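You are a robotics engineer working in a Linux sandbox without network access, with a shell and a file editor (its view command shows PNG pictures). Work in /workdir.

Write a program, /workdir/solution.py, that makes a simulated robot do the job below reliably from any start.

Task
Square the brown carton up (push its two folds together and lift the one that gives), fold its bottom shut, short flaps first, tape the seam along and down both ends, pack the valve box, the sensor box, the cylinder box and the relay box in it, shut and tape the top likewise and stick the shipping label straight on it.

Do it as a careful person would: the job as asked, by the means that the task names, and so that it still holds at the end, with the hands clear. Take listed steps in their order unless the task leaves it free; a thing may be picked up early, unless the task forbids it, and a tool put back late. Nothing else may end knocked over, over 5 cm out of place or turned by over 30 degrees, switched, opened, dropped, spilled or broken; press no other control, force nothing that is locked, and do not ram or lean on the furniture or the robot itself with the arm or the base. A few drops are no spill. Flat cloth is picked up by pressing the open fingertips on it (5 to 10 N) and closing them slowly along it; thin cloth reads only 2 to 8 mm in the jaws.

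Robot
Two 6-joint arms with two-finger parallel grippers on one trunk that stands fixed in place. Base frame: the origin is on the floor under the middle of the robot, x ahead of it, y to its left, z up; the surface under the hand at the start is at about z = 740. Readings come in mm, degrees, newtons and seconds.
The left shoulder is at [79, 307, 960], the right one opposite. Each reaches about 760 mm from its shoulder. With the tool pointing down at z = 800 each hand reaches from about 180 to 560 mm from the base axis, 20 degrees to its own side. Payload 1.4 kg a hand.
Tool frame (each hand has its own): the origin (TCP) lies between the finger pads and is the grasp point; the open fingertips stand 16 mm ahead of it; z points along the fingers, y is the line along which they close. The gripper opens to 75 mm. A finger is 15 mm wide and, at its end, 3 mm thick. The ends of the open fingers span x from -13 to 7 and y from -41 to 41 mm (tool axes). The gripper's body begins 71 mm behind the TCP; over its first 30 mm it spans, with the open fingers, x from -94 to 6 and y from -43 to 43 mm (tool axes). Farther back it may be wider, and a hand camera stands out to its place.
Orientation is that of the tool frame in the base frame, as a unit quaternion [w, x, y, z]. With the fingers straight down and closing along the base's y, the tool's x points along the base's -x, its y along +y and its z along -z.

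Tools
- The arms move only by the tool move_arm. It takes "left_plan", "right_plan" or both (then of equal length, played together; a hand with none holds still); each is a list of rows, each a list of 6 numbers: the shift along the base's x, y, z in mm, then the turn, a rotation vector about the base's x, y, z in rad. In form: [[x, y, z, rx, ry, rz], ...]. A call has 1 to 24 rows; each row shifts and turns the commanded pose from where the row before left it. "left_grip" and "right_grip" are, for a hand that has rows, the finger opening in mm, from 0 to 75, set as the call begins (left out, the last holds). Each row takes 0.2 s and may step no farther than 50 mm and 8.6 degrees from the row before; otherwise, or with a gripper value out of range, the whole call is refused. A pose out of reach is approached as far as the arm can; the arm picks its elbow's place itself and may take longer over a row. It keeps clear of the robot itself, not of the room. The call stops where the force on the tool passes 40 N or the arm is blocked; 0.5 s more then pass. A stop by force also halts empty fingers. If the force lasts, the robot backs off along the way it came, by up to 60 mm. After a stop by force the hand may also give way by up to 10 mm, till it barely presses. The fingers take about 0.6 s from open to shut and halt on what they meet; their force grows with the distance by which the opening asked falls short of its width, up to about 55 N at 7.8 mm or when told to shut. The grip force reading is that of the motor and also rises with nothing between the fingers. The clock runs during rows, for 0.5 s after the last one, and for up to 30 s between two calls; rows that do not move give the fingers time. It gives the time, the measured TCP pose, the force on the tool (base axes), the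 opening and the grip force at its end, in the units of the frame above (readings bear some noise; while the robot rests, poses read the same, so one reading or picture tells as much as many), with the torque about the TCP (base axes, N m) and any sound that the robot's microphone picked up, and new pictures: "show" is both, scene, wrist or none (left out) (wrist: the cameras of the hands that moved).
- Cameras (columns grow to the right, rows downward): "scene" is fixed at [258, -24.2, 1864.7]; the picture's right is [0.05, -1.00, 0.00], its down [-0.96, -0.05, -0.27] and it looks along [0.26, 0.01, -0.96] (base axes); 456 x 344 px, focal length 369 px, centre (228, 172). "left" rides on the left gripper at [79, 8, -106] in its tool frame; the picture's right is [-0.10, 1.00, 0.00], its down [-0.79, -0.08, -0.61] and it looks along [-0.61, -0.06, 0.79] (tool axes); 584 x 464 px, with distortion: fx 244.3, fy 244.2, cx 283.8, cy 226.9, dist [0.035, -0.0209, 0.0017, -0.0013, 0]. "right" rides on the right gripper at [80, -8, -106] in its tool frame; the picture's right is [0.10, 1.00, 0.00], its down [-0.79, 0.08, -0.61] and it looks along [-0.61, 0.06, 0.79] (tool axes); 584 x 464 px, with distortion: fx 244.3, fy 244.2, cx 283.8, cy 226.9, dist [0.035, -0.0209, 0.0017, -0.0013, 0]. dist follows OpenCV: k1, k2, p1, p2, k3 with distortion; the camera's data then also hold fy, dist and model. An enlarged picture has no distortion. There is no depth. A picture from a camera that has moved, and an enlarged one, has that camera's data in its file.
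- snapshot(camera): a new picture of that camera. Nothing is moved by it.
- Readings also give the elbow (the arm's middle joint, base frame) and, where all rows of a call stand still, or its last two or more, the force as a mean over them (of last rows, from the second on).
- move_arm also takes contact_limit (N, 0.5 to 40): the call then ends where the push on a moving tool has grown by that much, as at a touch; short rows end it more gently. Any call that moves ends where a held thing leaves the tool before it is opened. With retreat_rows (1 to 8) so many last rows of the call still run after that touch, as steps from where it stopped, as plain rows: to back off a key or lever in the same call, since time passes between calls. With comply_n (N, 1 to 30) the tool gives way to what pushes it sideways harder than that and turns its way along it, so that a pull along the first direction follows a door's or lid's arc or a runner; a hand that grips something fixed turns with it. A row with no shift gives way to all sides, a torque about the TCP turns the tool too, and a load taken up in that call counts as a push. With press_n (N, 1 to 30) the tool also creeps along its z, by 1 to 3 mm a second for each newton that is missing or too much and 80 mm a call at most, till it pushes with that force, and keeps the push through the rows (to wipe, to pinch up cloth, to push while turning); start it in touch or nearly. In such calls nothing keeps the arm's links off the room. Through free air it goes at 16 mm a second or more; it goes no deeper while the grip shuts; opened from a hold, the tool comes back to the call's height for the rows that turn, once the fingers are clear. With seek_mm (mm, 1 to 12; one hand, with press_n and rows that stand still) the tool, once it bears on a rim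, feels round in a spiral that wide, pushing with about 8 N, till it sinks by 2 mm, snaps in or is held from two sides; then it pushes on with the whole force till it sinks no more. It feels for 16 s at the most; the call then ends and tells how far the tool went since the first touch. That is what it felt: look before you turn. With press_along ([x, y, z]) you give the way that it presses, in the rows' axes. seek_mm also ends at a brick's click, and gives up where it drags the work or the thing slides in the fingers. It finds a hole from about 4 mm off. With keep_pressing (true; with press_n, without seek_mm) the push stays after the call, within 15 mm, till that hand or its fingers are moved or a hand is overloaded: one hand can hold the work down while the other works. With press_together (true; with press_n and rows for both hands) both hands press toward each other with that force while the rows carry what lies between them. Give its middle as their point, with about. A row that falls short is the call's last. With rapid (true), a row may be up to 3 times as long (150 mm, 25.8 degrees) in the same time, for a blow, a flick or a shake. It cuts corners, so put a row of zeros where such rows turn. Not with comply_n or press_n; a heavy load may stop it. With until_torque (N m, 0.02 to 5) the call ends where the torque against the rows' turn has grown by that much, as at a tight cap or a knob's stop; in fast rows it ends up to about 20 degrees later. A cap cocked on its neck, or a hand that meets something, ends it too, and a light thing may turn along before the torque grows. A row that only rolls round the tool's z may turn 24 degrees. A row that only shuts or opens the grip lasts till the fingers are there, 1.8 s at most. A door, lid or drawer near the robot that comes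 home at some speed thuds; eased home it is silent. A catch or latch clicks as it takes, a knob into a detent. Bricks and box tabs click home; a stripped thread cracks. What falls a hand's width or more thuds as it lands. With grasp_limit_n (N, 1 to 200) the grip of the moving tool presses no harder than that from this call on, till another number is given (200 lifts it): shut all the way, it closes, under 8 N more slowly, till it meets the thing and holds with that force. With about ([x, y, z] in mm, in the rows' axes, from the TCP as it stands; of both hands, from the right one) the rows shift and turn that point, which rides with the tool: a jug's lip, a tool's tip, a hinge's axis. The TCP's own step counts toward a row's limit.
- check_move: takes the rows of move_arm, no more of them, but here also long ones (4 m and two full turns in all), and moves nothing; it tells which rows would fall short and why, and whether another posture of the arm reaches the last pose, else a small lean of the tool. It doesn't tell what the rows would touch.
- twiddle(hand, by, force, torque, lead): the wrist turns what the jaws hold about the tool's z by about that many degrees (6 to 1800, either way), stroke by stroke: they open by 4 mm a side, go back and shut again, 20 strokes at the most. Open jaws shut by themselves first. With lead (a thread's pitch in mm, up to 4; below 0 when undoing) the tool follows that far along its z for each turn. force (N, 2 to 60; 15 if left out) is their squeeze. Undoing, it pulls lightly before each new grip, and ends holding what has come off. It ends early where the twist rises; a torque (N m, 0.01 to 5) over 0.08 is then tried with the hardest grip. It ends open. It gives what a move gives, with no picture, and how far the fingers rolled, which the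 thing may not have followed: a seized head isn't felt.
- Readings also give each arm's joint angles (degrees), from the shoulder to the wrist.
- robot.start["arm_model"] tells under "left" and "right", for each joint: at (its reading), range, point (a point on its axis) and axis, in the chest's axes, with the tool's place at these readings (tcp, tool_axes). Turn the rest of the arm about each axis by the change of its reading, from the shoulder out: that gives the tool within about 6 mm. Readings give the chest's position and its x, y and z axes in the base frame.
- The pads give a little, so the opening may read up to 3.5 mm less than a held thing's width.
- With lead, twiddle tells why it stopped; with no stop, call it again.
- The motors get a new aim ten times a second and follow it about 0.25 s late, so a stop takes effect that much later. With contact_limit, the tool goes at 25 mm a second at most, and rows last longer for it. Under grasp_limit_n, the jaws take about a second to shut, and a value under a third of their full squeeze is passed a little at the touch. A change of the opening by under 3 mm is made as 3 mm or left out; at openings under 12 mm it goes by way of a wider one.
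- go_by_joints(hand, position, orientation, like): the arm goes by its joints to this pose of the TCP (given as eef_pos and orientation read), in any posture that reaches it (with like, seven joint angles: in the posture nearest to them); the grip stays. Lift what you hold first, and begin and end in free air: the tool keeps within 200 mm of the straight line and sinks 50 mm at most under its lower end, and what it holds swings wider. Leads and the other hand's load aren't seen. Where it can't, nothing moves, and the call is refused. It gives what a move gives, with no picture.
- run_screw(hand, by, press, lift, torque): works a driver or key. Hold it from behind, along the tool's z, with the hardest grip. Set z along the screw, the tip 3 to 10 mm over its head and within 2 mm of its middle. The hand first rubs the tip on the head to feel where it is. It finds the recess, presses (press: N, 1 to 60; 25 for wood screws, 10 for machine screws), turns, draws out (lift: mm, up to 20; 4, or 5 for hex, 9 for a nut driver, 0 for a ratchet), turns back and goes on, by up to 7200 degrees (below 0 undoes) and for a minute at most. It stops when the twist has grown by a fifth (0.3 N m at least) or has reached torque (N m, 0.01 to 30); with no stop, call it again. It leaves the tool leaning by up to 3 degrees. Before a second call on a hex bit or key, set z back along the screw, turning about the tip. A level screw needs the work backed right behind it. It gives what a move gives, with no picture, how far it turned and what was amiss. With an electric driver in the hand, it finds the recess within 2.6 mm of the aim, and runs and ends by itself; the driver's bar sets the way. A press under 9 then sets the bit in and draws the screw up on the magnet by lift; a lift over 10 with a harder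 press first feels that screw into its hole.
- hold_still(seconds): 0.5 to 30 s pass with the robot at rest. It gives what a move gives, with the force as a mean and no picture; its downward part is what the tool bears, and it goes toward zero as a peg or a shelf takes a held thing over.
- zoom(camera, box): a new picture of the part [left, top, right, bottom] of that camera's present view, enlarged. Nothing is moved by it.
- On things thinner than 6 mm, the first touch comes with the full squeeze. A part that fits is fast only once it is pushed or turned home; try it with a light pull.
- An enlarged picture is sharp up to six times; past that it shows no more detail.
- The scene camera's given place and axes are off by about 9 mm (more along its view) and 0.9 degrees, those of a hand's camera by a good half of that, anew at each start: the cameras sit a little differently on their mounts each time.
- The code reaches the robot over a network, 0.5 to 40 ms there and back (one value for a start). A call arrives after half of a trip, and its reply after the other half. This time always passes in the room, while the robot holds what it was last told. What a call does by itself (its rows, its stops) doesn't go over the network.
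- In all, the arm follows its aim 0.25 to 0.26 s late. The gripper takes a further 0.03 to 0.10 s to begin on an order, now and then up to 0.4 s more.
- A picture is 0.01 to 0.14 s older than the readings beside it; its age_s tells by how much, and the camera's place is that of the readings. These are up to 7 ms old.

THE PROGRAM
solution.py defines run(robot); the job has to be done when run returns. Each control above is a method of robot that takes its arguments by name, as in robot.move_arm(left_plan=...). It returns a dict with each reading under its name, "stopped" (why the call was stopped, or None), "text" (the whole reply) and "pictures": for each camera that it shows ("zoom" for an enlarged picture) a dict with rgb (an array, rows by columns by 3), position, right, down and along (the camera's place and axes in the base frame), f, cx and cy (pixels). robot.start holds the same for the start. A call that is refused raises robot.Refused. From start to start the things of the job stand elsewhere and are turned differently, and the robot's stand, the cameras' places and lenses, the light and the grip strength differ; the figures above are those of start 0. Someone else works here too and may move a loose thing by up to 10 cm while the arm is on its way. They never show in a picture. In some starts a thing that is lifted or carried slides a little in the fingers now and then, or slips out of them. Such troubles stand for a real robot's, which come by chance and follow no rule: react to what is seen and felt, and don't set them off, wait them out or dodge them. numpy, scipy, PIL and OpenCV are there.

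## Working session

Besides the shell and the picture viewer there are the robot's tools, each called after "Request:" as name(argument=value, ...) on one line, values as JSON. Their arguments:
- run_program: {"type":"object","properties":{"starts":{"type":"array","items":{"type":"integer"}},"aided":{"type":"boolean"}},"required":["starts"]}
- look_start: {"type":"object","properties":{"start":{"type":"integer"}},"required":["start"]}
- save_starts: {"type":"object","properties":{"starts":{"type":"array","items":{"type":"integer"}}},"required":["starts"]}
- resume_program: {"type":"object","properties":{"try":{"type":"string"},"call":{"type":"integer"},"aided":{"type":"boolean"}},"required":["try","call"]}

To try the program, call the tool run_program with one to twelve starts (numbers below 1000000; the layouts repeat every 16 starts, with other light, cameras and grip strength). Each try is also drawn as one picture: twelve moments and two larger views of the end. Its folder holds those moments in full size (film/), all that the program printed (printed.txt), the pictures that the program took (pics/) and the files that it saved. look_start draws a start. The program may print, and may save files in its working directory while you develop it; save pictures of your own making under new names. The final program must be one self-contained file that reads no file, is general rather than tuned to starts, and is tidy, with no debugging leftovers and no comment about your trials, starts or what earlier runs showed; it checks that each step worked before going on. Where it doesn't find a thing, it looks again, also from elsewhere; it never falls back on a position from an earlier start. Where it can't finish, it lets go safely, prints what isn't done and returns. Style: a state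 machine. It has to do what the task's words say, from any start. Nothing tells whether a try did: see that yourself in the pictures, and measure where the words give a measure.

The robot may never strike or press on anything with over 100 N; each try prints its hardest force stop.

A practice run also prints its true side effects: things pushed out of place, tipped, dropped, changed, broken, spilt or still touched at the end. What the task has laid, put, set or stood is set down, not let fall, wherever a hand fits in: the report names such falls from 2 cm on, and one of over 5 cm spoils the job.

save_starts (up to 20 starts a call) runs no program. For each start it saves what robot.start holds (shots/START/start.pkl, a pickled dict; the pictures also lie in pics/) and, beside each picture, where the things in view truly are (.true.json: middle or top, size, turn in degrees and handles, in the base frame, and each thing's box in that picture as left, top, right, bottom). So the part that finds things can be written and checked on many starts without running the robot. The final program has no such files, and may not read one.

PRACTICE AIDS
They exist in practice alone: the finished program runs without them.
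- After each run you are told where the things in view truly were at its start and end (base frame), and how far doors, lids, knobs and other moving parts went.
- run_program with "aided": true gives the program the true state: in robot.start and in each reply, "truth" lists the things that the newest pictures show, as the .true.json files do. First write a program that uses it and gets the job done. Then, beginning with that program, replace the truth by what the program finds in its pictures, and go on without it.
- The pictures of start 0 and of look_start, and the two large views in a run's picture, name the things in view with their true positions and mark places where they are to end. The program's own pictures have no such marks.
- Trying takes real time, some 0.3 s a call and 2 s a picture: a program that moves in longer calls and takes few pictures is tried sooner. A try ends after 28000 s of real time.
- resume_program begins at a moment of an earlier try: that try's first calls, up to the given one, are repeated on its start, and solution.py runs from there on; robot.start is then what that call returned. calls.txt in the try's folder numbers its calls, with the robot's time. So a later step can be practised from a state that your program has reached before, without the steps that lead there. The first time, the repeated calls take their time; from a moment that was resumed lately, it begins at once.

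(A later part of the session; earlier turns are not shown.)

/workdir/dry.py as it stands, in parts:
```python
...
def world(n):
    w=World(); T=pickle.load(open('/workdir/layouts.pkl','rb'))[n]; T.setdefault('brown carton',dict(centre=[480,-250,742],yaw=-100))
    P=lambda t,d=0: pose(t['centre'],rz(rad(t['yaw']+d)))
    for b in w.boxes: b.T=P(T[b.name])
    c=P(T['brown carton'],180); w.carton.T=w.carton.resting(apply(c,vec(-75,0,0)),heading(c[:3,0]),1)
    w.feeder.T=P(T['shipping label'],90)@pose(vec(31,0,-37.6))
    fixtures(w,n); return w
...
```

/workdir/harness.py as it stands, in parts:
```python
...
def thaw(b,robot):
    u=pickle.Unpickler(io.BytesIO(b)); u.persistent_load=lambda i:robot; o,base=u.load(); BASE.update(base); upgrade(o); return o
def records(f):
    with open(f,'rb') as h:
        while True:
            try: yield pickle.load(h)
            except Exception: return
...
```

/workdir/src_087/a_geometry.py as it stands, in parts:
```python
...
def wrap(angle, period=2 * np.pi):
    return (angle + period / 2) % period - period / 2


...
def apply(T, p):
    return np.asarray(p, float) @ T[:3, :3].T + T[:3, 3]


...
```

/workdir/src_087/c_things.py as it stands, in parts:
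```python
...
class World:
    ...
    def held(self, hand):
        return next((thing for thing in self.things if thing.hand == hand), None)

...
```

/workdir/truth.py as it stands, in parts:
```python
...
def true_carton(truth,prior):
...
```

```bash
cd /workdir && ls runs | tail -14; cat harness.py
```

```text
090_start23
090_start24
090_start27
090_start31
091_start16
091_start20
091_start22
091_start23
091_start24
091_start25
091_start26
091_start28
091_start29
091_start30
"""dev harness: logging, recording, resuming"""
import sys,os,pickle,time,glob,traceback,io; sys.path[:0]=['/workdir/src','/workdir']
import g_job as J
from g_job import *
from truth import *
import facts
_log=None
def log(*a,**k):
    global _log
    _log=_log or open('log.txt','a',buffering=1); print(*a,file=_log)
STD=('taken','time','left_','right_','chest','left joints allow','right joints allow','stops so far')
class Spy:
    def __init__(s,robot):
        s.r=robot; s.start=robot.start; s.Refused=robot.Refused; s.n=0; s.truth={}; s.ever={}; s.job=None; s.npic=0; s.rec=open('rec.pkl','wb'); s.take(robot.start)
    def take(s,r):
        if r.get('truth'): s.truth={t['name']:t for t in r['truth']}; s.ever.update(s.truth); s.since={**getattr(s,'since',{}),**s.truth}
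    def __getattr__(s,name):
        if name.startswith('__') or name=='since': raise AttributeError(name)
        f=getattr(s.r,name)
        def g(**k):
            r=f(**k); s.n+=1
            if name not in ('zoom','snapshot'): s.since={}
            s.take(r)
            ex=[l for l in r['text'].split('\n') if not l.startswith(STD) and 'times; it has' not in l and l.strip()]
            if ex: log(f'   [{s.n}] !{name}:',' | '.join(ex))
            for c,p in (r.get('pictures') or {}).items():
                s.npic+=1; s.dump('pic',dict(call=name,args=k,key=c,pic={**p,'rgb':cv2.imencode('.png',p['rgb'])[1].tobytes()}))
            return r
        return g
    def dump(s,kind,d): pickle.dump((kind,s.n,d),s.rec); s.rec.flush()
class LogArms(Arms):
    def play(s,paths,*a,**k):
        try: Arms.play(s,paths,*a,**k)
        finally:
            f=sys._getframe(1)
            while f.f_code.co_name in('move','drive','travel','go','roll','steer'): f=f.f_back
            w=s.robot.job.world; c=true_carton(s.robot.truth,w.carton) if s.robot.truth else None; t=say(c); same=t==getattr(s,'_t','?'); s._t=t
            x=''
            if w.gun.hand and c and 'red tape gun' in s.robot.truth and 'right' in paths:
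                g=w.gun.at(s.now('right')@w.gun.grasp); L=inv(c.lid()); x=f' roller goal{apply(inv(w.carton.lid())@s.aim("right")@w.gun.grasp,ROLLER).round()} true{apply(L@true_thing(s.robot.truth,g).T,ROLLER).round()}'
            if f.f_code.co_name=='push':
                v=f.f_back.f_locals; x=' N%.1f got%.0f lever%.0f'%(v['newtons'],*s.robot.job.on_flap(v['pair'],v['hand']))
            log(f'   [{s.robot.n}] {f.f_code.co_name} t{s.reply["time"]:.0f}',*[f"{h[0].upper()} lag{s.lag(h).round()} F{s.exerted(h,s.goal[h].at).round()} g{s.opening(h)}" for h in paths],x,'' if same else '| '+t)
class P(pickle.Pickler):
    def persistent_id(s,o): return 'robot' if isinstance(o,Spy) else None
    def reducer_override(s,o):
        if isinstance(o,View): return (object.__new__,(View,),{**{k:v for k,v in vars(o).items() if k not in('rgb','maps','light','blank')},'light':Shape(o.light.shape)})
        return NotImplemented
class Shape:
    def __init__(s,shape): s.shape=shape
def freeze(o): b=io.BytesIO(); P(b).dump((o,dict(BASE))); return b.getvalue()
def thaw(b,robot):
    u=pickle.Unpickler(io.BytesIO(b)); u.persistent_load=lambda i:robot; o,base=u.load(); BASE.update(base); upgrade(o); return o
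def records(f):
    with open(f,'rb') as h:
        while True:
            try: yield pickle.load(h)
            except Exception: return
def watch(E):
    look=E.look
    def logged(s,things,hands=(),*a,**k):
        R=s.robot; things=list(things); t0=time.process_time(); R.dump('look',dict(job=freeze(R.job),things=[t.name for t in things],hands=list(hands),a=a,k=k,state=R.job.state.__name__))
        out=look(s,things,hands,*a,**k); R.dump('seen',dict(truth=R.since,reply={k:v for k,v in s.arms.reply.items() if k!='pictures'}))
        log(f'   [{R.n}] look',''.join(h[0] for h in hands),f'cpu{time.process_time()-t0:.1f}',*[f'{t.name} {say(t)}'+(' MISSING' if t in out else '')+(f' err {wrong(t,true_thing(R.since,t))}' if R.since and t.T is not None else '')+' %d/%d;'%s.tally.get(t.name,(0,0)) for t in things])
        return out
    E.look=logged
    fit,search=E.fit,E.search
    def fit2(s,*a,**k):
        out=fit(s,*a,**k)
        if out and not k: log('      refuted',*[t.name+' %d/%d'%s.tally[t.name] for t in out])
        return out
    def search2(s,t,*a):
        out=search(s,t,*a); log(f'      search {t.name} {s.score:.2f} {say(t) if out else None}'); return out
    E.fit,E.search=fit2,search2
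    fp=E.find_packed
    def fp2(s,b):
        out=fp(s,b); t=s.robot.truth.get(b.name); log(f'      packed {b.name} {out} {b.stowed[:3,3].round()}',t and f"true {apply(inv(s.world.carton.lid()),t['centre']).round()} y{wrap(t['yaw']-deg(s.world.carton.yaw),180):.0f} tilt{t['tilt']}"); return out
    E.find_packed=fp2
    sh=E.bare
    def sh2(s,c,p):
        out=sh(s,c,p); log(f'      tape {c}',','.join(f'{x:.0f}' for x in (100*s.score).filled(-1))); return out
    E.bare=sh2
    rc=E.reconsider
    def rc2(s,t,*a):
        was=say(t); g=s.agreement[t]; rc(s,t,*a); log(f'      reconsider {t.name} {g:.2f}', 'same' if say(t)==was else f'{was} -> {say(t)}',getattr(t,'half',''))
    E.reconsider=rc2
def upgrade(j):
    for t in j.world.things+[j.world.board]: t.perch=getattr(t,'perch',0.)
    if not hasattr(j,'taken_with'):
        j.taken_with={t:t.grasp for t in j.world.things}; j.carton.taped=frozenset([-1] if 'bottom taped' in j.done else [])
        for t in j.world.things: t.dropped=t.borrowed=False; t.home=None
        j.gun.home=j.gun_home; j.packed=list(j.world.boxes) if 'boxes packed' in j.done else j.packed
        for b in j.packed: b.T=None
class Stop(Exception): pass
def frozen(run,call,kind='state',robot=None):
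    d=[d for k,n,d in records(glob.glob(f'/workdir/runs/{run}/rec.pkl')[0]) if k==kind and n<=call][-1]; return thaw(d['job'],robot)
def stepwise(job,say,rows=2):
    """from now on plays a few rows at a time and logs say()"""
    A=job.arms
    def play(s,paths,*a,**k):
        n=max(map(len,paths.values()))
        if k.get('rapid'): return Arms.play(s,paths,*a,**k)
        for i in range(0,n,rows): Arms.play(s,{h:p[i:i+rows] or p[-1:] for h,p in paths.items()},*a,**k); log(f'   [{s.robot.n}]',say())
    LogArms.play=play
def play(robot,resume=None,until=None,mishaps=99,then=None,first=None):
    """resume=(try, call); until=(state name, end)"""
    R=Spy(robot); E=J.Eyes; watch(E); t0=time.time()
    def said(*a): log('!!',*a); print(*a)
    J.print=said
    def wrap_state(name,f):
        def g(s):
            R.dump('state',dict(job=freeze(s),state=name)); log(f'== [{R.n}] {name} t{s.arms.reply["time"]:.0f} wall{time.time()-t0:.0f} pics{R.npic}')
            if until in((name,s.end),name) or sum(s.mishaps.values())-m0>=mishaps: raise Stop
            return f(s)
        g.__name__=name; return g
    import inspect,re
    for name in set(re.findall(r'self\.(\w+)(?![\w(.\[])',''.join(l for l in inspect.getsourcelines(Job)[0] if ' return ' in l),re.M))|{'survey','turn_over'}:
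        if callable(getattr(Job,name,None)): setattr(Job,name,wrap_state(name,getattr(Job,name)))
    if resume:
        d=[d for kind,n,d in records(glob.glob(f'/workdir/runs/{resume[0]}*/rec.pkl')[0]) if kind=='state' and n==resume[1]][0]
        job=thaw(d['job'],R); R.n=resume[1]; upgrade(job)
    else:
        arms,world=LogArms(R),World(); job=Job(arms,world,E(R,arms,world))
    R.job=job; m0=sum(job.mishaps.values())
    try:
        if first: first(job)
        job.run()
    except Stop:
        if then: then(job)
    except Exception: log(traceback.format_exc()); print('CRASH')
    log(f'== [{R.n}] end t{job.arms.reply["time"]:.0f} wall{time.time()-t0:.0f} pics{R.npic}')
def trace(job,state,rows=2):
    """stepwise log of the fingertips in the true carton's frame for the slow moves"""
    A=job.arms; w=job.world
    def tell():
        R=A.robot; R.snapshot(camera='scene'); c=true_carton(R.truth,w.carton)
        if not c: return '?'
        L=inv(c.lid()); B=inv(w.carton.lid()); r=B[:3,:3]
        return ' '.join(f'{h[0].upper()} at{apply(L,A.tip(h)).round()} lag{(r@A.lag(h)).round()} F{(r@A.exerted(h)).round()}' for h in SIDE)+f' C{apply(B,c.lid()[:3,3]).round()} '+say(c).split(') ')[1]
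    stepwise(job,tell,rows)
def ends(job,name):
    """enlarged pictures of the carton's ends from the hands' cameras, and from above"""
    A=job.arms; R=A.robot; c=job.carton; ims=[]
    for h in SIDE:
        v=job.eyes.hand_view(h); job.eyes.place([v]); p,d=v.project(apply(c.lid(),vec(SIDE[h]*END,0,-50))); r=100*v.f[0]/d
        try: ims.append(R.zoom(camera=h,box=[int(x) for x in np.clip([p[0]-1.25*r,p[1]-r,p[0]+1.25*r,p[1]+r],0,[584,464]*2)])['pictures']['zoom']['rgb'])
        except Exception as e: log('zoom',h,p,e)
    p,d=job.eyes.overview.project(c.p); ims.append(R.zoom(camera='scene',box=[int(x) for x in (p[0]-80,p[1]-60,p[0]+80,p[1]+60)])['pictures']['zoom']['rgb'])
    cv2.imwrite(name+'.png',np.hstack([cv2.resize(i,(400,310),interpolation=cv2.INTER_AREA) for i in ims])[...,::-1])
def at(run,state,nth=0):
    import re
    n=int(re.findall(r'== \[(\d+)\] %s '%state,open(f'/workdir/runs/{run}/log.txt').read())[nth]); return frozen(run,n)
```

```bash
cd /workdir && W=230 ./ctx 091_start29 50 14 1; grep -h "packed" runs/091_start*/log.txt | grep -v relay | awk '{print}' | cut -c1-130
```

```text
 [268] pack t415 R lag[5 -2 4] F[0 -1 5] g45.0 | (438,-228,792) y111 roll0 sq87 lb100 rb97 fb91 bb90
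 [269] pack t417 R lag[0 -3 -3] F[0 -1 2] g44.7 | (438,-228,792) y111 roll0 sq87 lb94 rb95 fb90 bb90
 [270] let_go t418 R lag[2 -2 0] F[0 -1 2] g54.9 | (432,-230,792) y110 roll0 sq87 lb94 rb94 fb90 bb90
 [271] pack t420 R lag[2 -2 2] F[0 -1 2] g54.9 | (430,-231,792) y110 roll0 sq87 lb94 rb94 fb90 bb90
 [272] grip t422 R lag[1 -1 2] F[0 -1 2] g74.9 
 [275] look r cpu0.5 carton (428,-234,792) y110 roll0 sq88 lb94 rb94 fb90 bb91 bt2 err [-1.3 -2.6 0.1] [0.1 -0.1 -0.6] 283/286;
 packed valve box True [3 14 -78] true [4 16 -75] y1 tilt1
== [275] pack t423 wall544 pics68
 [276] approach t426 L lag[0 -1 -2] F[0 0 -1] g64.7 R lag[2 -4 1] F[0 0 0] g74.9 | (429,-231,792) y111 roll0 sq87 lb94 rb94 fb90 bb91
 [277] approach t428 L lag[0 0 -2] F[0 0 0] g67.9 
 [280] look l cpu0.5 sensor box (671,245,755) y128 err [5.8 -1.6 0.7] [0 0 -1.3] 87/87;
 [281] take t431 L lag[1 -1 1] F[0 0 0] g67.9 
 [282] grip t434 L lag[2 -1 4] F[-1 0 1] g35.6 
 [283] take t435 L lag[-2 1 3] F[-1 0 1] g35.6 
 [284] set_down t438 L lag[0 1 1] F[0 0 0] g35.6 | (430,-231,792) y110 roll0 sq87 lb93 rb94 fb90 bb90
 [285] set_down t440 L lag[2 0 0] F[1 -1 -4] g35.6 
 [286] set_down t440 L lag[0 0 -1] F[0 0 -1] g35.6 
 [287] let_go t442 L lag[-1 0 -1] F[-1 1 1] g55.4 
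 [288] set_down t443 L lag[-1 1 2] F[-2 1 3] g55.4 
== [288] pack t443 wall564 pics70
 [289] approach t446 L lag[1 -1 0] F[0 0 1] g55.4 | (429,-231,792) y111 roll0 sq87 lb94 rb94 fb90 bb91
 [290] approach t452 R lag[5 -2 1] F[1 -1 3] g67.9 | (430,-231,792) y110 roll0 sq87 lb93 rb94 fb90 bb90
 [293] look r cpu0.6 sensor box (381,10,754) y149 err [0.6 0.1 0.4] [0 0 -0.6] 44/44;
 [294] take t455 R lag[4 -3 0] F[1 -1 3] g67.9 
 [295] grip t458 R lag[5 -2 2] F[1 -1 3] g35.6 
 [296] take t459 R lag[4 -5 1] F[1 -1 3] g35.6 
 [297] approach t464 R lag[4 -3 1] F[0 -1 3] g35.6 | (430,-231,792) y110 roll0 sq87 lb94 rb94 fb90 bb90
 [300] look r cpu0.7 carton (428,-234,792) y110 roll0 sq88 lb94 rb94 fb90 bb91 bt2 err [-1.7 -3.2 0.2] [0.1 -0.1 -0.4] 301/305; sensor box (428,-233,956) y110 err [0 -2.4 -0.5] [0 0 -1.1] 30/30;
 [301] pack t468 R lag[2 -2 0] F[0 -1 2] g35.6 | (430,-231,792) y110 roll0 sq87 lb93 rb94 fb90 bb90
 [302] pack t472 R lag[1 -2 0] F[0 -1 1] g35.6 | (429,-231,792) y110 roll0 sq87 lb92 rb93 fb90 bb90 bt2
 [303] let_go t473 R lag[2 -2 0] F[-1 -1 2] g45.5 | (431,-231,792) y111 roll0 sq87 lb92 rb92 fb90 bb90 bt2
 [304] pack t476 R lag[3 -3 2] F[0 -1 3] g45.5 | (431,-231,792) y111 roll0 sq87 lb94 rb94 fb90 bb90
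 [305] grip t477 R lag[2 -3 2] F[0 -1 3] g74.9 
 [308] look r cpu0.7 carton (430,-234,792) y110 roll0 sq88 lb94 rb94 fb90 bb91 bt2 err [-1 -2.4 0.1] [0 0 -0.5] 292/292;
 packed sensor box True [0 -43 -82] true [4 -44 -82] y0 tilt1
== [308] pack t478 wall606 pics76
 [309] approach t483 R lag[1 -2 2] F[0 0 0] g66.0 | (431,-231,792) y111 roll0 sq87 lb91 rb94 fb90 bb90
 search cylinder box 0.90 (444,86,756) y0
 reconsider cylinder box 0.51 (385,142,756) y0 -> (444,86,756) y0 [62.5 17 16]
 [312] look r cpu1.4 cylinder box (446,82,756) y-1 err [2.6 -0.2 0.4] [0 0.1 0] 71/71;
 [313] approach t487 R lag[0 -1 9] F[-1 0 2] g66.0 
 [316] look r cpu0.5 cylinder box (446,80,756) y-2 err [3.2 -1.5 0.5] [0.1 -0.1 -0.7] 66/66;
 [317] take t490 R lag[1 -3 1] F[0 0 -1] g66.0 
 [318] grip t493 R lag[2 -2 3] F[0 0 -1] g34.1 
 [319] take t494 R lag[1 -2 4] F[0 0 0] g33.8 
 [322] approach t507 R lag[2 -2 1] F[0 -1 2] g33.8 | (431,-231,792) y111 roll0 sq87 lb94 rb94 fb90 bb90
 reconsider cylinder box 0.69 same [62.5 17 16]
 [325] look r cpu5.8 carton (431,-233,792) y111 roll0 sq88 lb94 rb94 fb90 bb91 ft2 err [-0.5 -2 0.1] [0.1 -0.4 -0.1] 312/314; cylinder box (433,-247,968) y110 err [-0.3 -4.5 4.3] [0 0 -2.9] 13/15;
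 [326] pack t516 R lag[3 -2 2] F[0 -1 2] g33.8 | (431,-231,792) y111 roll0 sq87 lb91 rb92 fb90 bb90
 [327] pack t518 R lag[1 -4 -21] F[3 1 -9] g33.8 | (431,-231,792) y111 roll0 sq87 lb90 rb90 fb90 bb90
!! pack: the cylinder box does not go down
 [328] back_off t519 L lag[1 0 -1] F[0 0 0] g55.4 R lag[0 0 -2] F[0 0 -1] g33.8 
 [330] back_off t521 R lag[2 -1 1] F[0 0 0] g33.8 | (431,-231,792) y111 roll0 sq87 lb94 rb94 fb90 bb90
 [335] look lr cpu0.9 carton (430,-235,792) y111 roll0 sq88 lb94 rb94 fb90 bb91 bt2 err [-1.3 -3.4 0.1] [0.2 0.1 -0.2] 291/300;
 [336] park t524 L lag[1 0 1] F[0 0 2] g55.4 | (431,-231,792) y111 roll0 sq87 lb94 rb90 fb90 bb90
 [339] look r cpu0.6 cylinder box (434,-244,881) y110 err [-0.6 -6.1 6.9] [0 0 -1.8] 14/14;
!! pack: no clear way to set the cylinder box down
 [340] back_off t527 L lag[1 0 3] F[0 0 1] g55.4 R lag[0 0 0] F[0 0 0] g33.8 
 [342] back_off t529 R lag[0 -1 1] F[0 0 1] g33.8 
 [347] look lr cpu0.8 carton (430,-234,792) y111 roll0 sq88 lb94 rb94 fb90 bb91 bt3 err [-1.1 -3 0.2] [0.1 0.1 -0.3] 307/309;
 [348] park t533 L lag[0 -1 -1] F[0 0 0] g55.4 
 [351] look r cpu0.6 cylinder box (433,-245,969) y110 err [1.1 -6.4 5.7] [0 0 -1.5] 14/15;
!! pack: no clear way to set the cylinder box down
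 [352] back_off t535 L lag[-1 0 -1] F[0 0 -1] g55.4 R lag[0 0 0] F[0 0 0] g33.8 
 [354] back_off t537 R lag[0 0 0] F[0 0 0] g33.8 
      packed valve box True [  3.  16. -78.] true [  0.  22. -79.] y0 tilt0
      packed sensor box True [ -1. -45. -82.] true [ -4. -41. -85.] y-1 tilt3
      packed cylinder box True [-15.  -2. -80.] true [-15.   1. -82.] y1 tilt0
      packed cylinder box True [  4.  -0. -80.] true [  1.   4. -82.] y1 tilt0
      packed cylinder box False [ 33.  -0. -80.] true [ 24.   6. -82.] y1 tilt3
      packed valve box True [  1.  15. -78.] true [  0.  21. -79.] y-0 tilt0
      packed sensor box True [ -1. -44. -82.] true [ -4. -42. -84.] y-1 tilt0
      packed cylinder box True [-16.  -4. -80.] true [-17.   2. -82.] y-1 tilt0
      packed cylinder box True [ 14.  -0. -80.] true [ 11.   6. -82.] y0 tilt0
      packed valve box True [  2.  15. -78.] true [ -2.  18. -79.] y-1 tilt1
      packed sensor box True [ -1. -46. -82.] true [ -5. -46. -84.] y-0 tilt0
      packed cylinder box True [-22.  -2. -80.] true [-26.  -0. -82.] y0 tilt0
      packed cylinder box True [  6.   2. -80.] true [  2.   2. -82.] y-0 tilt0
      packed valve box True [  1.  15. -78.] true [ -4.  14. -79.] y-0 tilt0
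      packed sensor box True [  3. -40. -82.] true [ -4. -46. -85.] y-0 tilt3
      packed cylinder box True [-17.  -4. -80.] true [-21.  -7. -82.] y1 tilt0
      packed cylinder box True [  2.  -2. -80.] true [  1.  -5. -82.] y1 tilt0
      packed cylinder box True [ 25.  -2. -80.] true [ 21.  -7. -82.] y0 tilt0
      packed valve box True [  8.  17. -78.] true [  2.  11. -80.] y3 tilt3
      packed sensor box True [  1. -45. -82.] true [ -0. -50. -83.] y1 tilt0
      packed cylinder box True [-12.  -5. -80.] true [-15.  -9. -82.] y1 tilt0
      packed cylinder box True [ 10.  -5. -80.] true [  4.  -9. -82.] y0 tilt0
      packed valve box True [  5.  16. -78.] true [  2.  26. -79.] y1 tilt0
      packed sensor box True [ -0. -46. -82.] true [  0. -36. -84.] y-0 tilt0
      packed cylinder box True [-14.  -4. -80.] true [-16.   4. -82.] y1 tilt0
      packed cylinder box True [  9.  -2. -80.] true [  9.   6. -82.] y-1 tilt0
      packed valve box True [  4.  12. -78.] true [  3.  15. -79.] y0 tilt0
      packed sensor box True [ -2. -47. -82.] true [ -0. -46. -85.] y0 tilt3
      packed cylinder box True [-13.  -7. -80.] true [-14.  -5. -82.] y1 tilt0
      packed cylinder box True [  9.  -1. -80.] true [ 10.  -1. -82.] y1 tilt0
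      packed valve box True [ -1.  17. -78.] true [  1.  15. -79.] y2 tilt0
      packed sensor box True [ -2. -47. -82.] true [  2. -49. -84.] y1 tilt0
      packed cylinder box True [-22.  -6. -80.] true [-19.  -8. -82.] y1 tilt0
      packed cylinder box True [  5.   2. -80.] true [  8.  -2. -82.] y1 tilt0
      packed valve box True [  3.  14. -78.] true [  4.  16. -75.] y1 tilt1
      packed sensor box True [ -0. -43. -82.] true [  4. -44. -82.] y-0 tilt1
!! not done: boxes packed, top shut, top taped, tape gun put back, label stuck on
      packed valve box True [  2.  18. -78.] true [ -1.  15. -79.] y-0 tilt0
      packed sensor box True [  1. -45. -82.] true [ -0. -48. -84.] y-0 tilt0
      packed cylinder box True [-10.  -5. -80.] true [-11.  -9. -82.] y1 tilt0
      packed cylinder box True [ 17.  -5. -80.] true [ 21.  -6. -82.] y2 tilt0
```

```bash
cd /workdir && cat truth.py | head -60; cat > gap.py <<'E'
from harness import *
import sys
for run in sorted(sum([glob.glob(f'/workdir/runs/{r}_start*') for r in sys.argv[1:]],[])):
    last=None; rows=[]
    for k,n,d in records(run+'/rec.pkl'):
        if k=='look': last=d
        if k=='seen' and last['state']=='pack' and last['hands']==['right'] and 'carton' in last['things']:
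            j=thaw(last['job'],None); t=d['truth']; c=true_carton(t,j.carton)
            if not c: continue
            L=inv(c.lid())
            rows.append((n,len(j.packed),len(last['things']),{b:(apply(L,t[b]['centre']).round(),round(wrap(t[b]['yaw']-deg(c.yaw),180)),t[b]['tilt']) for b in BOXES if b in t and norm(apply(L,t[b]['centre'])[:2])<120},c.squareness))
    for n,p,m,r,sq in rows:
        if (p,m) in ((2,2),(3,1)): print(run[-11:],n,p,'sq%.0f'%sq,*[f'{b[:3]}{v[0].astype(int)} y{v[1]} t{v[2]}' for b,v in r.items()])
E
./py gap.py 090 091 | sed 's/  */ /g'
```

```text
"""things from the practice truth"""
import sys; sys.path.insert(0,'/workdir/src')
from e_strokes import *
np.set_printoptions(precision=1,suppress=True,linewidth=220)
def true_carton(truth,prior):
    c=prior.at(prior.T); pts=[]; shear=None
    for n,t in truth.items():
        if not n.startswith('brown carton'): continue
        w=n.split()[2:]
        if w==['inside']: pts.append((None,t['top'])); continue
        wall,end=('front',0) if not w else (w[0],{'wall':0,'top':1,'bottom':-1}[w[1]])
        pts.append((f'{wall} flap {end}' if end else f'{wall} wall',t['centre']))
        if end: c.set_flaps([wall],end,t['now'])
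        elif wall!='front': shear=rad(180-t['now'] if wall=='back' else t['now'])
    if len(pts)<3: return None
    def fit(a):
        c.angles[0]=a; P={p.name:p.pose[:3,3] for p in c.parts()}
        M=np.array([P[k] if k else P['front wall']+vec(0,76.7,-45) for k,_ in pts]); W=np.array([p for _,p in pts])
        R=Rotation.align_vectors(W-W.mean(0),M-M.mean(0))[0].as_matrix(); T=pose(W.mean(0)-R@M.mean(0),R)
        return np.sqrt(((apply(T,M)-W)**2).sum(1).mean())+.01*abs(a-prior.angles[0]),a,T
    _,c.angles[0],c.T=fit(shear) if shear is not None else min(map(fit,rad(np.arange(2,179,2))),key=lambda r:r[0])
    return c
def true_thing(truth,thing):
    """a twin of the thing at its true pose, or None"""
    if thing.name=='carton': return true_carton(truth,thing)
    t=truth.get({'tape gun':'red tape gun','label':'shipping label','feeder':'label feeder'}.get(thing.name,thing.name))
    if not t: return None
    c=vec(*t['centre']); yaw=rad(t['yaw']+(90 if thing.name in('label','feeder') else 0))
    if thing.name=='tape gun' and (thing.hand or t['tilt']>5):
        if not t.get('handles'): return thing.at(pose(c,thing.T[:3,:3]))
        u=unit(vec(*t['handles'][0])-c); z=unit(thing.T[:3,2]-u*(u@thing.T[:3,2]))
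        return thing.at(frame(c,z,x=rot(-z*np.arctan2(-17,-94))@u))
    if thing.name in BOXES and thing.T is not None: yaw=thing.yaw+wrap(yaw-thing.yaw,np.pi)
    return thing.at(pose(c,rz(wrap(yaw-thing.yaw))@thing.T[:3,:3] if thing.hand else rz(yaw)))
def say(t):
    if t is None or t.T is None: return '?'
    R=t.T[:3,:3]; s=f'({t.p[0]:.0f},{t.p[1]:.0f},{t.p[2]:.0f}) y{deg(t.yaw):.0f}'
    if t.name=='carton': s+=f' roll{deg(np.arctan2(R[2,1],R[2,2])):.0f} sq{t.squareness:.0f} '+' '.join(f"{w[0]}{'t' if e>0 else 'b'}{t.flap(w,e):.0f}" for e in (-1,1) for w in HINGE if abs(t.flap(w,e))>2)
    return s
def wrong(t,u):
    """how far t is off u"""
    if u is None or t.T is None: return '?'
    return f'{t.p-u.p} {deg(turn_between(u.T,t.T))}'
090_start16 385 2 sq87 val[ 3 50 -80] y-3 t0 sen[ 0 -45 -84] y0 t0 cyl[ -4 -1 117] y1 t5
090_start16 393 3 sq87 val[ 3 50 -80] y-2 t0 sen[ 0 -51 -84] y1 t0 cyl[-12 -5 -82] y1 t0
090_start17 320 2 sq87 val[ 5 53 -79] y0 t1 sen[ 1 -42 -83] y-1 t1 cyl[-15 -1 117] y0 t5
090_start17 328 3 sq87 val[ 5 52 -80] y0 t0 sen[ 1 -49 -84] y0 t0 cyl[-13 -4 -82] y0 t0
090_start18 296 2 sq87 val[ 1 52 -76] y1 t1 sen[ 1 -43 -80] y0 t1 cyl[-14 0 114] y0 t2
090_start18 304 3 sq87 val[ 1 53 -79] y0 t0 sen[ 1 -51 -83] y2 t0 cyl[-18 -3 -81] y0 t0
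090_start19 327 2 sq87 val[ 5 52 -81] y1 t3 sen[ 2 -44 -83] y0 t0 cyl[-10 5 117] y0 t4
090_start19 335 3 sq87 val[ 5 52 -81] y0 t3 sen[ 3 -46 -84] y0 t0 cyl[-15 -1 -82] y0 t0
090_start20 327 2 sq87 val[ 5 50 -80] y0 t0 sen[ 3 -43 -84] y0 t0 cyl[ -6 5 116] y0 t4
090_start20 335 3 sq87 val[ 5 52 -80] y0 t0 sen[ 3 -47 -84] y1 t0 cyl[-12 0 -82] y0 t0
090_start21 297 2 sq87 val[ 2 51 -80] y0 t0 sen[ 2 -42 -84] y0 t0 cyl[-15 2 115] y1 t5
090_start21 305 3 sq87 val[ 2 53 -80] y0 t0 sen[ 2 -50 -84] y1 t0 cyl[-15 -4 -82] y1 t0
090_start23 445 2 sq88 val[ -3 52 -80] y0 t0 sen[ -3 -42 -85] y-1 t3 cyl[-13 1 117] y0 t4
090_start23 453 3 sq88 val[ -2 52 -80] y0 t0 sen[ -1 -50 -85] y5 t3 cyl[-19 -3 -82] y0 t0
090_start24 382 2 sq87 val[ 4 51 -78] y-1 t1 sen[ -3 -42 -84] y-1 t5 cyl[-13 -2 119] y0 t4
090_start24 390 3 sq87 val[ 4 52 -80] y-1 t0 sen[ -2 -47 -85] y1 t3 cyl[-16 -4 -82] y0 t0
090_start27 323 2 sq87 val[ 1 49 -80] y-1 t0 sen[ -1 -47 -84] y0 t0 cyl[-15 3 114] y0 t4
090_start27 331 3 sq87 val[ 2 53 -80] y0 t0 sen[ -1 -47 -84] y0 t0 cyl[-17 -1 -82] y0 t0
090_start31 327 2 sq87 val[ 3 50 -80] y0 t0 sen[ 5 -45 -84] y-1 t0 cyl[-10 1 115] y0 t8
090_start31 335 3 sq87 val[ 4 52 -80] y0 t0 sen[ 5 -51 -84] y0 t0 cyl[-12 -4 -82] y0 t0
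091_start16 447 2 sq87 val[ 2 50 -80] y-2 t0 sen[ -3 -45 -85] y-1 t3 cyl[-11 2 116] y2 t5
091_start16 455 3 sq87 val[ 2 51 -80] y-2 t0 sen[ -2 -49 -85] y2 t3 cyl[-15 -4 -82] y1 t0
091_start20 337 2 sq87 val[ 3 51 -80] y-2 t0 sen[ -2 -46 -84] y-1 t0 cyl[-12 1 117] y-1 t4
091_start20 345 3 sq87 val[ 3 52 -80] y-1 t0 sen[ -1 -51 -84] y0 t0 cyl[-15 -2 -82] y-1 t0
091_start22 342 2 sq87 val[ 3 51 -80] y-1 t0 sen[ 0 -46 -84] y-1 t0 cyl[-20 5 113] y0 t4
091_start22 350 3 sq87 val[ 3 52 -80] y-1 t0 sen[ 0 -46 -84] y-1 t0 cyl[-22 -1 -82] y0 t0
091_start23 334 2 sq87 val[ 2 48 -80] y-6 t0 sen[ -2 -42 -85] y0 t3 cyl[-15 1 118] y1 t4
091_start23 342 3 sq87 val[ 1 53 -80] y0 t0 sen[ -2 -48 -85] y3 t3 cyl[-19 -3 -82] y2 t0
091_start24 344 2 sq87 val[ 8 50 -81] y1 t3 sen[ 3 -44 -83] y0 t0 cyl[ -9 -1 115] y1 t5
091_start24 352 3 sq87 val[ 9 52 -81] y1 t3 sen[ 3 -48 -84] y-1 t0 cyl[-11 -3 -82] y0 t0
091_start25 313 2 sq87 val[ 2 50 -80] y0 t0 sen[ 1 -43 -84] y0 t0 cyl[-13 -1 116] y1 t5
091_start25 321 3 sq87 val[ 2 53 -80] y0 t0 sen[ 1 -50 -84] y2 t0 cyl[-15 -4 -82] y1 t0
091_start26 440 2 sq88 val[ 2 53 -80] y0 t0 sen[ -3 -43 -85] y0 t3 cyl[-16 1 112] y1 t4
091_start26 448 3 sq88 val[ 3 52 -80] y0 t0 sen[ -2 -50 -85] y6 t3 cyl[-16 -2 -82] y1 t0
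091_start28 336 2 sq87 val[ 1 51 -80] y-2 t0 sen[ 0 -45 -84] y0 t0 cyl[-15 -1 117] y0 t5
091_start28 344 3 sq87 val[ 1 51 -80] y-2 t0 sen[ 0 -46 -84] y0 t0 cyl[-20 -4 -82] y0 t0
091_start29 325 2 sq87 val[ 4 52 -78] y0 t1 sen[ 1 -42 -82] y-1 t1 cyl[-11 2 119] y2 t6
091_start30 299 2 sq87 val[ -1 52 -80] y0 t0 sen[ -2 -43 -84] y0 t0 cyl[-15 0 118] y0 t1
091_start30 307 3 sq87 val[ -1 52 -80] y0 t0 sen[ -1 -52 -84] y1 t0 cyl[-13 -4 -82] y1 t0
```

```bash
cd /workdir && ./lg 091_start28 330 345 | cut -c1-210; echo; for r in runs/09[01]_start*; do grep -B1 "let_go" $r/log.txt | grep "\] pack" | sed 's/  */ /g' | awk -F'lag' '{split($2,a,"]"); printf "%s] ", a[1]}'; echo; done
```

```text
 [330] take t525 R lag[0 -1 0] F[0 0 0] g65.6 
 [331] grip t528 R lag[0 -1 4] F[0 0 1] g33.6 
 [332] take t529 R lag[0 0 2] F[0 0 1] g33.6 
 [333] approach t533 R lag[-3 0 1] F[0 0 1] g33.6 | (429,-232,792) y118 roll0 sq87 lb94 rb92 fb90 bb90
 reconsider cylinder box 0.81 same [62.5 17 16]
 [336] look r cpu5.6 carton (425,-235,792) y117 roll0 sq87 lb94 rb92 fb91 bb91 lt4 bt3 err [-3.3 -3.1 0.2] [-0.1 0 -0.6] 153/153; cylinder box (433,-240,945) y-62 err [-3.9 4.9 -17.4] [0 0 0.1] 15/15;
 [337] pack t542 R lag[-1 1 1] F[0 0 0] g33.6 | (429,-232,792) y118 roll0 sq87 lb90 rb90 fb90 bb90 lt4
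 [338] pack t543 R lag[1 1 1] F[0 0 0] g33.6 
 [339] let_go t544 R lag[1 0 2] F[0 0 0] g43.8 
 [340] pack t547 R lag[0 2 2] F[0 0 0] g43.8 | (429,-232,792) y118 roll0 sq87 lb94 rb92 fb90 bb90
 [341] grip t548 R lag[0 2 1] F[0 0 0] g74.6 
 [344] look r cpu0.6 carton (426,-235,792) y117 roll0 sq87 lb94 rb92 fb91 bb91 lt5 bt4 err [-3.2 -2.8 0.1] [-0.1 0 -0.7] 165/166;
 packed cylinder box True [-22 -6 -80] true [-19 -8 -82] y1 tilt0
== [344] pack t549 wall745 pics87
 [345] approach t552 L lag[-1 0 0] F[0 0 0] g55.7 R lag[0 -1 2] F[0 0 0] g74.6 | (429,-232,792) y118 roll0 sq87 lb90 rb92 fb90 bb91

[ 3. 0. -2.] [-0. -0. -0.] [ 3. -0. 0.] [ 0. -0. -0.] 
[-4. 0. -3.] [-3. 1. -2.] [-1. 1. 1.] [ 0. -1. -1.] 
[-4. 0. -4.] [-2. 0. -2.] [0. 1. 0.] [-1. 1. -1.] 
[3. 0. 0.] [ 0. 0. -1.] [4. 1. 0.] [ 1. 0. -1.] 
[ 2. -1. 1.] [ 2. -2. 1.] [ 2. -1. 3.] [ 0. -1. 1.] 
[ 2. 2. -0.] [-2. -0. -1.] [1. 1. 1.] [ 0. -1. 0.] 
[4. 2. 3.] [-1. 1. 0.] [1. 3. 1.] [-0. -0. 1.] 
[-0. 1. -1.] [-1. 2. 1.] [ 0. 2. -11.] [ 2. 3. -0.] 
[ 0. -1. -3.] [ 1. -0. -2.] [ 4. 1. -1.] [ 2. -1. -2.] 
[4. 1. 1.] [ 3. -1. 1.] [ 3. -1. 1.] [ 1. -1. 0.] 
[ 1. 1. -1.] [ 1. -0. -2.] [2. 1. 1.] [ 2. -0. -1.] 
[ 1. 3. -0.] [-0. 3. 1.] [0. 2. 2.] [-0. 2. 1.] 
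[ 3. 1. -2.] [ 0. 1. -3.] [ 1. 1. -1.] [ 2. 1. -4.] 
[2. 2. 1.] [-0. 1. -2.] [1. 2. 0.] [ 2. 1. -0.] 
[ 2. -1. -1.] [ 2. -2. -1.] [ 3. -2. 1.] [ 1. -2. -1.] 
[ 3. -0. -0.] [ 0. 1. -1.] [ 1. -0. 0.] [ 1. -0. -1.] 
[1. 0. 2.] [-1. -0. 0.] [2. 0. 2.] [-1. -1. 1.] 
[3. 2. 1.] [-1. -0. 1.] [1. 1. 1.] [-2. -0. -1.] 
[ 0. -3. -3.] [ 1. -2. -0.] 
[ 3. 1. -1.] [-0. -1. -1.] [-4. 0. -6.] [ 1. -2. -1.] 
```

```bash
cd /workdir && for k in 1 2; do W=200 ./ctx 091_start16 14 3 $k; echo -----; done
```

```text
 [192] tape t301 L lag[-1 2 0] F[0 1 -5] g29.8 
 [193] !move_arm: heard: rip, rip
 [193] tape t306 R lag[0 7 4] F[-2 1 -6] g21.8 roller goal[25 0 12] true[17 7 13] | (435,-153,866) y127 roll180 sq87 lb98 rb98 fb90 bb90
 [196] look r cpu0.7 carton (439,-152,867) y127 roll-180 sq88 lb97 rb92 fb90 bb91 err [3.5 0.9 0.9] [0.1 0.2 -0.5] 306/311;
 [197] approach t310 L lag[-4 1 0] F[0 0 0] g29.8 
 refuted tape gun 47/101
 [200] look l cpu0.9 carton (439,-154,867) y127 roll-180 sq87 lb97 rb92 fb90 bb91 err [4 -0.6 1] [-0.4 -0.2 -0.1] 323/429;
 [201] tape t314 L lag[0 0 0] F[-2 2 -14] g29.2 | (434,-154,866) y127 roll180 sq87 lb98 rb98 fb90 bb90
 [202] !move_arm: heard: rip
 [202] tape t314 R lag[1 5 1] F[0 0 -6] g21.8 roller goal[32 0 12] true[23 5 13] 
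 [203] !move_arm: heard: rip
 [203] tape t316 R lag[0 9 1] F[-1 1 -6] g21.8 roller goal[62 -3 12] true[51 2 13] | (434,-154,866) y127 roll-180 sq87 lb98 rb98 fb90 bb90
 [204] !move_arm: right hand out of reach, approached as far as the arm can: row 2 (row 2: the arm would meet the other arm; short by 8.0 mm and 0.0 degrees) | heard: rip
 [204] tape t316 R lag[0 0 0] F[1 1 -4] g21.8 roller goal[64 2 11] true[58 2 13] 
!! tape: the arm was stopped (out of reach)
 [205] back_off t318 L lag[-3 1 -9] F[-1 0 -1] g29.8 R lag[1 0 -2] F[2 0 -1] g21.8 roller goal[64 2 11] true[63 0 12] | (434,-154,866) y127 roll180 sq87 lb98 rb98 fb90 bb90
 [206] back_off t319 L lag[-2 4 2] F[0 1 1] g29.8 
 [212] look lr cpu1.0 carton (439,-154,867) y128 roll180 sq87 lb97 rb92 fb90 bb91 err [4.7 -0.8 0.7] [-0.1 -0.2 0.5] 454/470;
-----
 [201] tape t314 L lag[0 0 0] F[-2 2 -14] g29.2 | (434,-154,866) y127 roll180 sq87 lb98 rb98 fb90 bb90
 [202] !move_arm: heard: rip
 [202] tape t314 R lag[1 5 1] F[0 0 -6] g21.8 roller goal[32 0 12] true[23 5 13] 
 [203] !move_arm: heard: rip
 [203] tape t316 R lag[0 9 1] F[-1 1 -6] g21.8 roller goal[62 -3 12] true[51 2 13] | (434,-154,866) y127 roll-180 sq87 lb98 rb98 fb90 bb90
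 [204] !move_arm: right hand out of reach, approached as far as the arm can: row 2 (row 2: the arm would meet the other arm; short by 8.0 mm and 0.0 degrees) | heard: rip
 [204] tape t316 R lag[0 0 0] F[1 1 -4] g21.8 roller goal[64 2 11] true[58 2 13] 
!! tape: the arm was stopped (out of reach)
 [205] back_off t318 L lag[-3 1 -9] F[-1 0 -1] g29.8 R lag[1 0 -2] F[2 0 -1] g21.8 roller goal[64 2 11] true[63 0 12] | (434,-154,866) y127 roll180 sq87 lb98 rb98 fb90 bb90
 [206] back_off t319 L lag[-2 4 2] F[0 1 1] g29.8 
 [212] look lr cpu1.0 carton (439,-154,867) y128 roll180 sq87 lb97 rb92 fb90 bb91 err [4.7 -0.8 0.7] [-0.1 -0.2 0.5] 454/470;
 [213] park t325 L lag[1 2 2] F[0 0 1] g29.8 
 reconsider tape gun 0.64 same 
 [216] look r cpu5.8 tape gun (351,-30,1054) y-47 err [7.3 0.6 2.6] [2.4 -1 5.3] 79/111;
!! tape: no clear route for the arm
 [217] back_off t337 L lag[2 0 1] F[0 0 1] g29.8 R lag[0 0 -1] F[0 0 0] g21.8 roller goal[65 -18 12] true[63 -2 13] 
 [223] look lr cpu0.7 carton (438,-154,867) y128 roll-180 sq87 lb97 rb92 fb90 bb91 err [3.6 -0.2 0.5] [-0.2 0 0.5] 357/357;
 [224] park t341 L lag[0 1 2] F[0 0 3] g29.8 
-----
```

```bash
cd /workdir && cat > held.py <<'E'
from harness import *
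import sys
for run in sorted(sum([glob.glob(f'/workdir/runs/{r}_start*') for r in sys.argv[1:]],[])):
    if not os.path.exists(run+'/rec.pkl'): continue
    last=None; pend=None; out=[]
    for k,n,d in records(run+'/rec.pkl'):
        if k in('look','state') and pend:
            j=thaw(d['job'],None); b=next(b for b in j.world.boxes if b.name==pend[0])
            est=b.grasp; out.append(f'{b.name[:3]} true{(pend[1]-pend[2]).round().astype(int)}t{pend[3]} est{(est[:3,3]-pend[2]).round().astype(int)}'); pend=None
        if k=='look': last=d
        if k=='seen' and last['state']=='pack' and len(last['things'])==2 and 'carton' in last['things']:
            try: j=thaw(last['job'],None)
            except Exception as e: break
            b=j.world.held('right'); t=d['truth'].get(b.name)
            if t:
                j.arms.reply=d['reply']; pend=(b.name,apply(inv(j.arms.now('right')),t['centre']),j.taken_with[b][:3,3],t['tilt'])
    print(run[-11:],*out)
E
./py held.py 087 088 089 090 091 | sed 's/  */ /g; s/\[ /[/g'
```

```text
/087_start0 val true[6 -6 -3]t4 est[-1 0 0] sen true[8 -5 -2]t5 est[2 0 1] cyl true[9 -4 -2]t6 est[12 0 7] rel true[11 -6 -6]t4 est[4 0 -4]
087_start10 val true[1 -3 -6]t4 est[-2 0 -5] sen true[2 -1 -4]t4 est[-2 0 -3] cyl true[0 0 0]t4 est[-5 0 0] rel true[-1 0 -5]t4 est[-6 0 -3]
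087_start15
/087_start2
/087_start3 val true[6 4 -5]t4 est[1 0 -3] sen true[5 5 -2]t5 est[-1 0 -2] cyl true[7 4 -5]t3 est[3 0 -2] rel true[3 4 -5]t5 est[-1 0 -3]
/087_start4
/087_start5 val true[5 2 -3]t5 est[2 0 -2] sen true[7 3 -2]t3 est[2 0 -2] cyl true[6 2 -3]t4 est[0 0 -2] rel true[4 2 -6]t5 est[0 0 -4]
/087_start7
/087_start8
/087_start9 val true[-5 -7 -5]t8 est[0 0 -2] sen true[-6 -5 -4]t5 est[-2 0 -3] cyl true[-4 -5 -3]t4 est[-4 0 -12] rel true[-7 -4 -5]t6 est[-3 0 -5]
/088_start4
/089_start2
090_start16 val true[4 -7 -5]t4 est[1 0 -2] sen true[-1 -6 -2]t6 est[0 0 -2] cyl true[8 -5 -6]t5 est[4 0 -2] rel true[1 -5 -6]t6 est[-2 0 -4]
090_start17 val true[-5 -2 -6]t5 est[0 0 -4] sen true[-7 -3 -4]t5 est[-1 0 -5] cyl true[-8 -1 -6]t5 est[0 0 -3] rel true[2 -1 -7]t5 est[6 0 -6]
090_start18 val true[1 3 -4]t4 est[0 0 -2] sen true[1 3 -2]t5 est[-2 0 -2] cyl true[1 6 -4]t2 est[1 0 -2] rel true[0 5 -5]t5 est[0 0 -5]
090_start19 val true[0 6 -8]t4 est[1 0 -6] sen true[-6 4 -4]t4 est[-3 0 -3] cyl true[1 5 -6]t4 est[4 0 0] rel true[-6 5 -3]t5 est[-4 0 -2]
090_start20 val true[0 -3 -5]t4 est[-3 0 -3] sen true[1 -4 -4]t4 est[-2 0 -3] cyl true[4 -3 -6]t4 est[4 0 4] rel true[-1 -1 -9]t2 est[-4 0 -6]
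090_start21 val true[6 1 -6]t4 est[-1 0 -5] sen true[6 -1 -7]t1 est[1 0 -6] cyl true[3 0 -6]t5 est[-2 0 -2] rel true[3 1 -7]t5 est[-2 0 -6]
090_start23 val true[-5 -1 -8]t4 est[-5 0 -6] sen true[1 2 -9]t5 est[2 0 -6] cyl true[2 1 -9]t4 est[3 0 -4] rel true[0 -1 -8]t4 est[1 0 -6]
090_start24 val true[-4 3 -6]t4 est[-4 0 -3] sen true[0 5 -9]t5 est[-1 0 -7] cyl true[0 7 -9]t4 est[0 0 -2] rel true[3 5 -7]t5 est[1 0 -6]
090_start27 val true[9 -3 0]t15 est[3 0 1] sen true[9 -3 -2]t4 est[0 0 -1] cyl true[6 -3 -2]t4 est[0 0 0] rel true[10 -3 -4]t5 est[3 0 -3]
090_start31 val true[4 1 1]t3 est[0 0 2] sen true[4 0 -4]t5 est[-2 0 -4] cyl true[5 0 -6]t8 est[1 0 -1] rel true[2 1 -4]t5 est[-2 0 -3]
091_start16 val true[1 -6 -6]t4 est[-2 0 -3] sen true[4 -5 -6]t6 est[3 0 -3] cyl true[3 -4 -6]t5 est[1 0 -3] rel true[1 -5 -2]t5 est[-2 0 0]
091_start20 val true[0 -7 -7]t3 est[-1 0 -4] sen true[1 -6 -3]t4 est[-2 0 -2] cyl true[2 -6 -9]t4 est[0 0 -3] rel true[2 -6 -8]t3 est[-1 0 -6]
091_start22 val true[-2 -2 -1]t4 est[-1 1 0] sen true[-6 -3 -4]t4 est[-4 1 -3] cyl true[-6 -2 -2]t4 est[6 0 14] rel true[-6 -1 -2]t4 est[-5 0 -1]
091_start23 val true[-8 3 -6]t4 est[-3 0 -3] sen true[0 3 -9]t4 est[2 0 -7] cyl true[-3 4 -7]t4 est[-2 0 -3] rel true[2 5 -4]t5 est[2 0 -2]
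091_start24 val true[-2 6 -4]t4 est[-1 0 -2] sen true[0 8 -6]t5 est[-1 0 -4] cyl true[1 8 -6]t5 est[0 0 -2] rel true[2 8 -6]t5 est[0 0 -4]
091_start25 val true[3 -7 4]t5 est[3 0 5] sen true[4 -4 -5]t5 est[0 0 -2] cyl true[1 -5 -7]t5 est[1 0 -3] rel true[0 -5 -4]t5 est[-1 0 -5]
091_start26 val true[1 -1 -4]t4 est[-2 0 -4] sen true[-1 1 -4]t5 est[-2 0 -5] cyl true[1 3 -4]t4 est[0 0 -3] rel true[0 4 -4]t4 est[-1 0 -5]
091_start28 val true[3 3 -4]t4 est[0 0 -2] sen true[5 3 -5]t5 est[2 0 -3] cyl true[2 2 -6]t5 est[7 0 12] rel true[2 1 -5]t5 est[-2 0 -2]
091_start29 val true[2 1 -7]t5 est[-1 0 -6] sen true[-2 2 -4]t5 est[-4 0 -4] cyl true[3 1 -9]t6 est[-2 0 -12]
091_start30 val true[0 4 -4]t4 est[0 0 -4] sen true[0 5 -4]t5 est[-1 0 -4] cyl true[1 5 -6]t1 est[-4 1 -14] rel true[-1 8 -4]t5 est[-2 0 -3]
```

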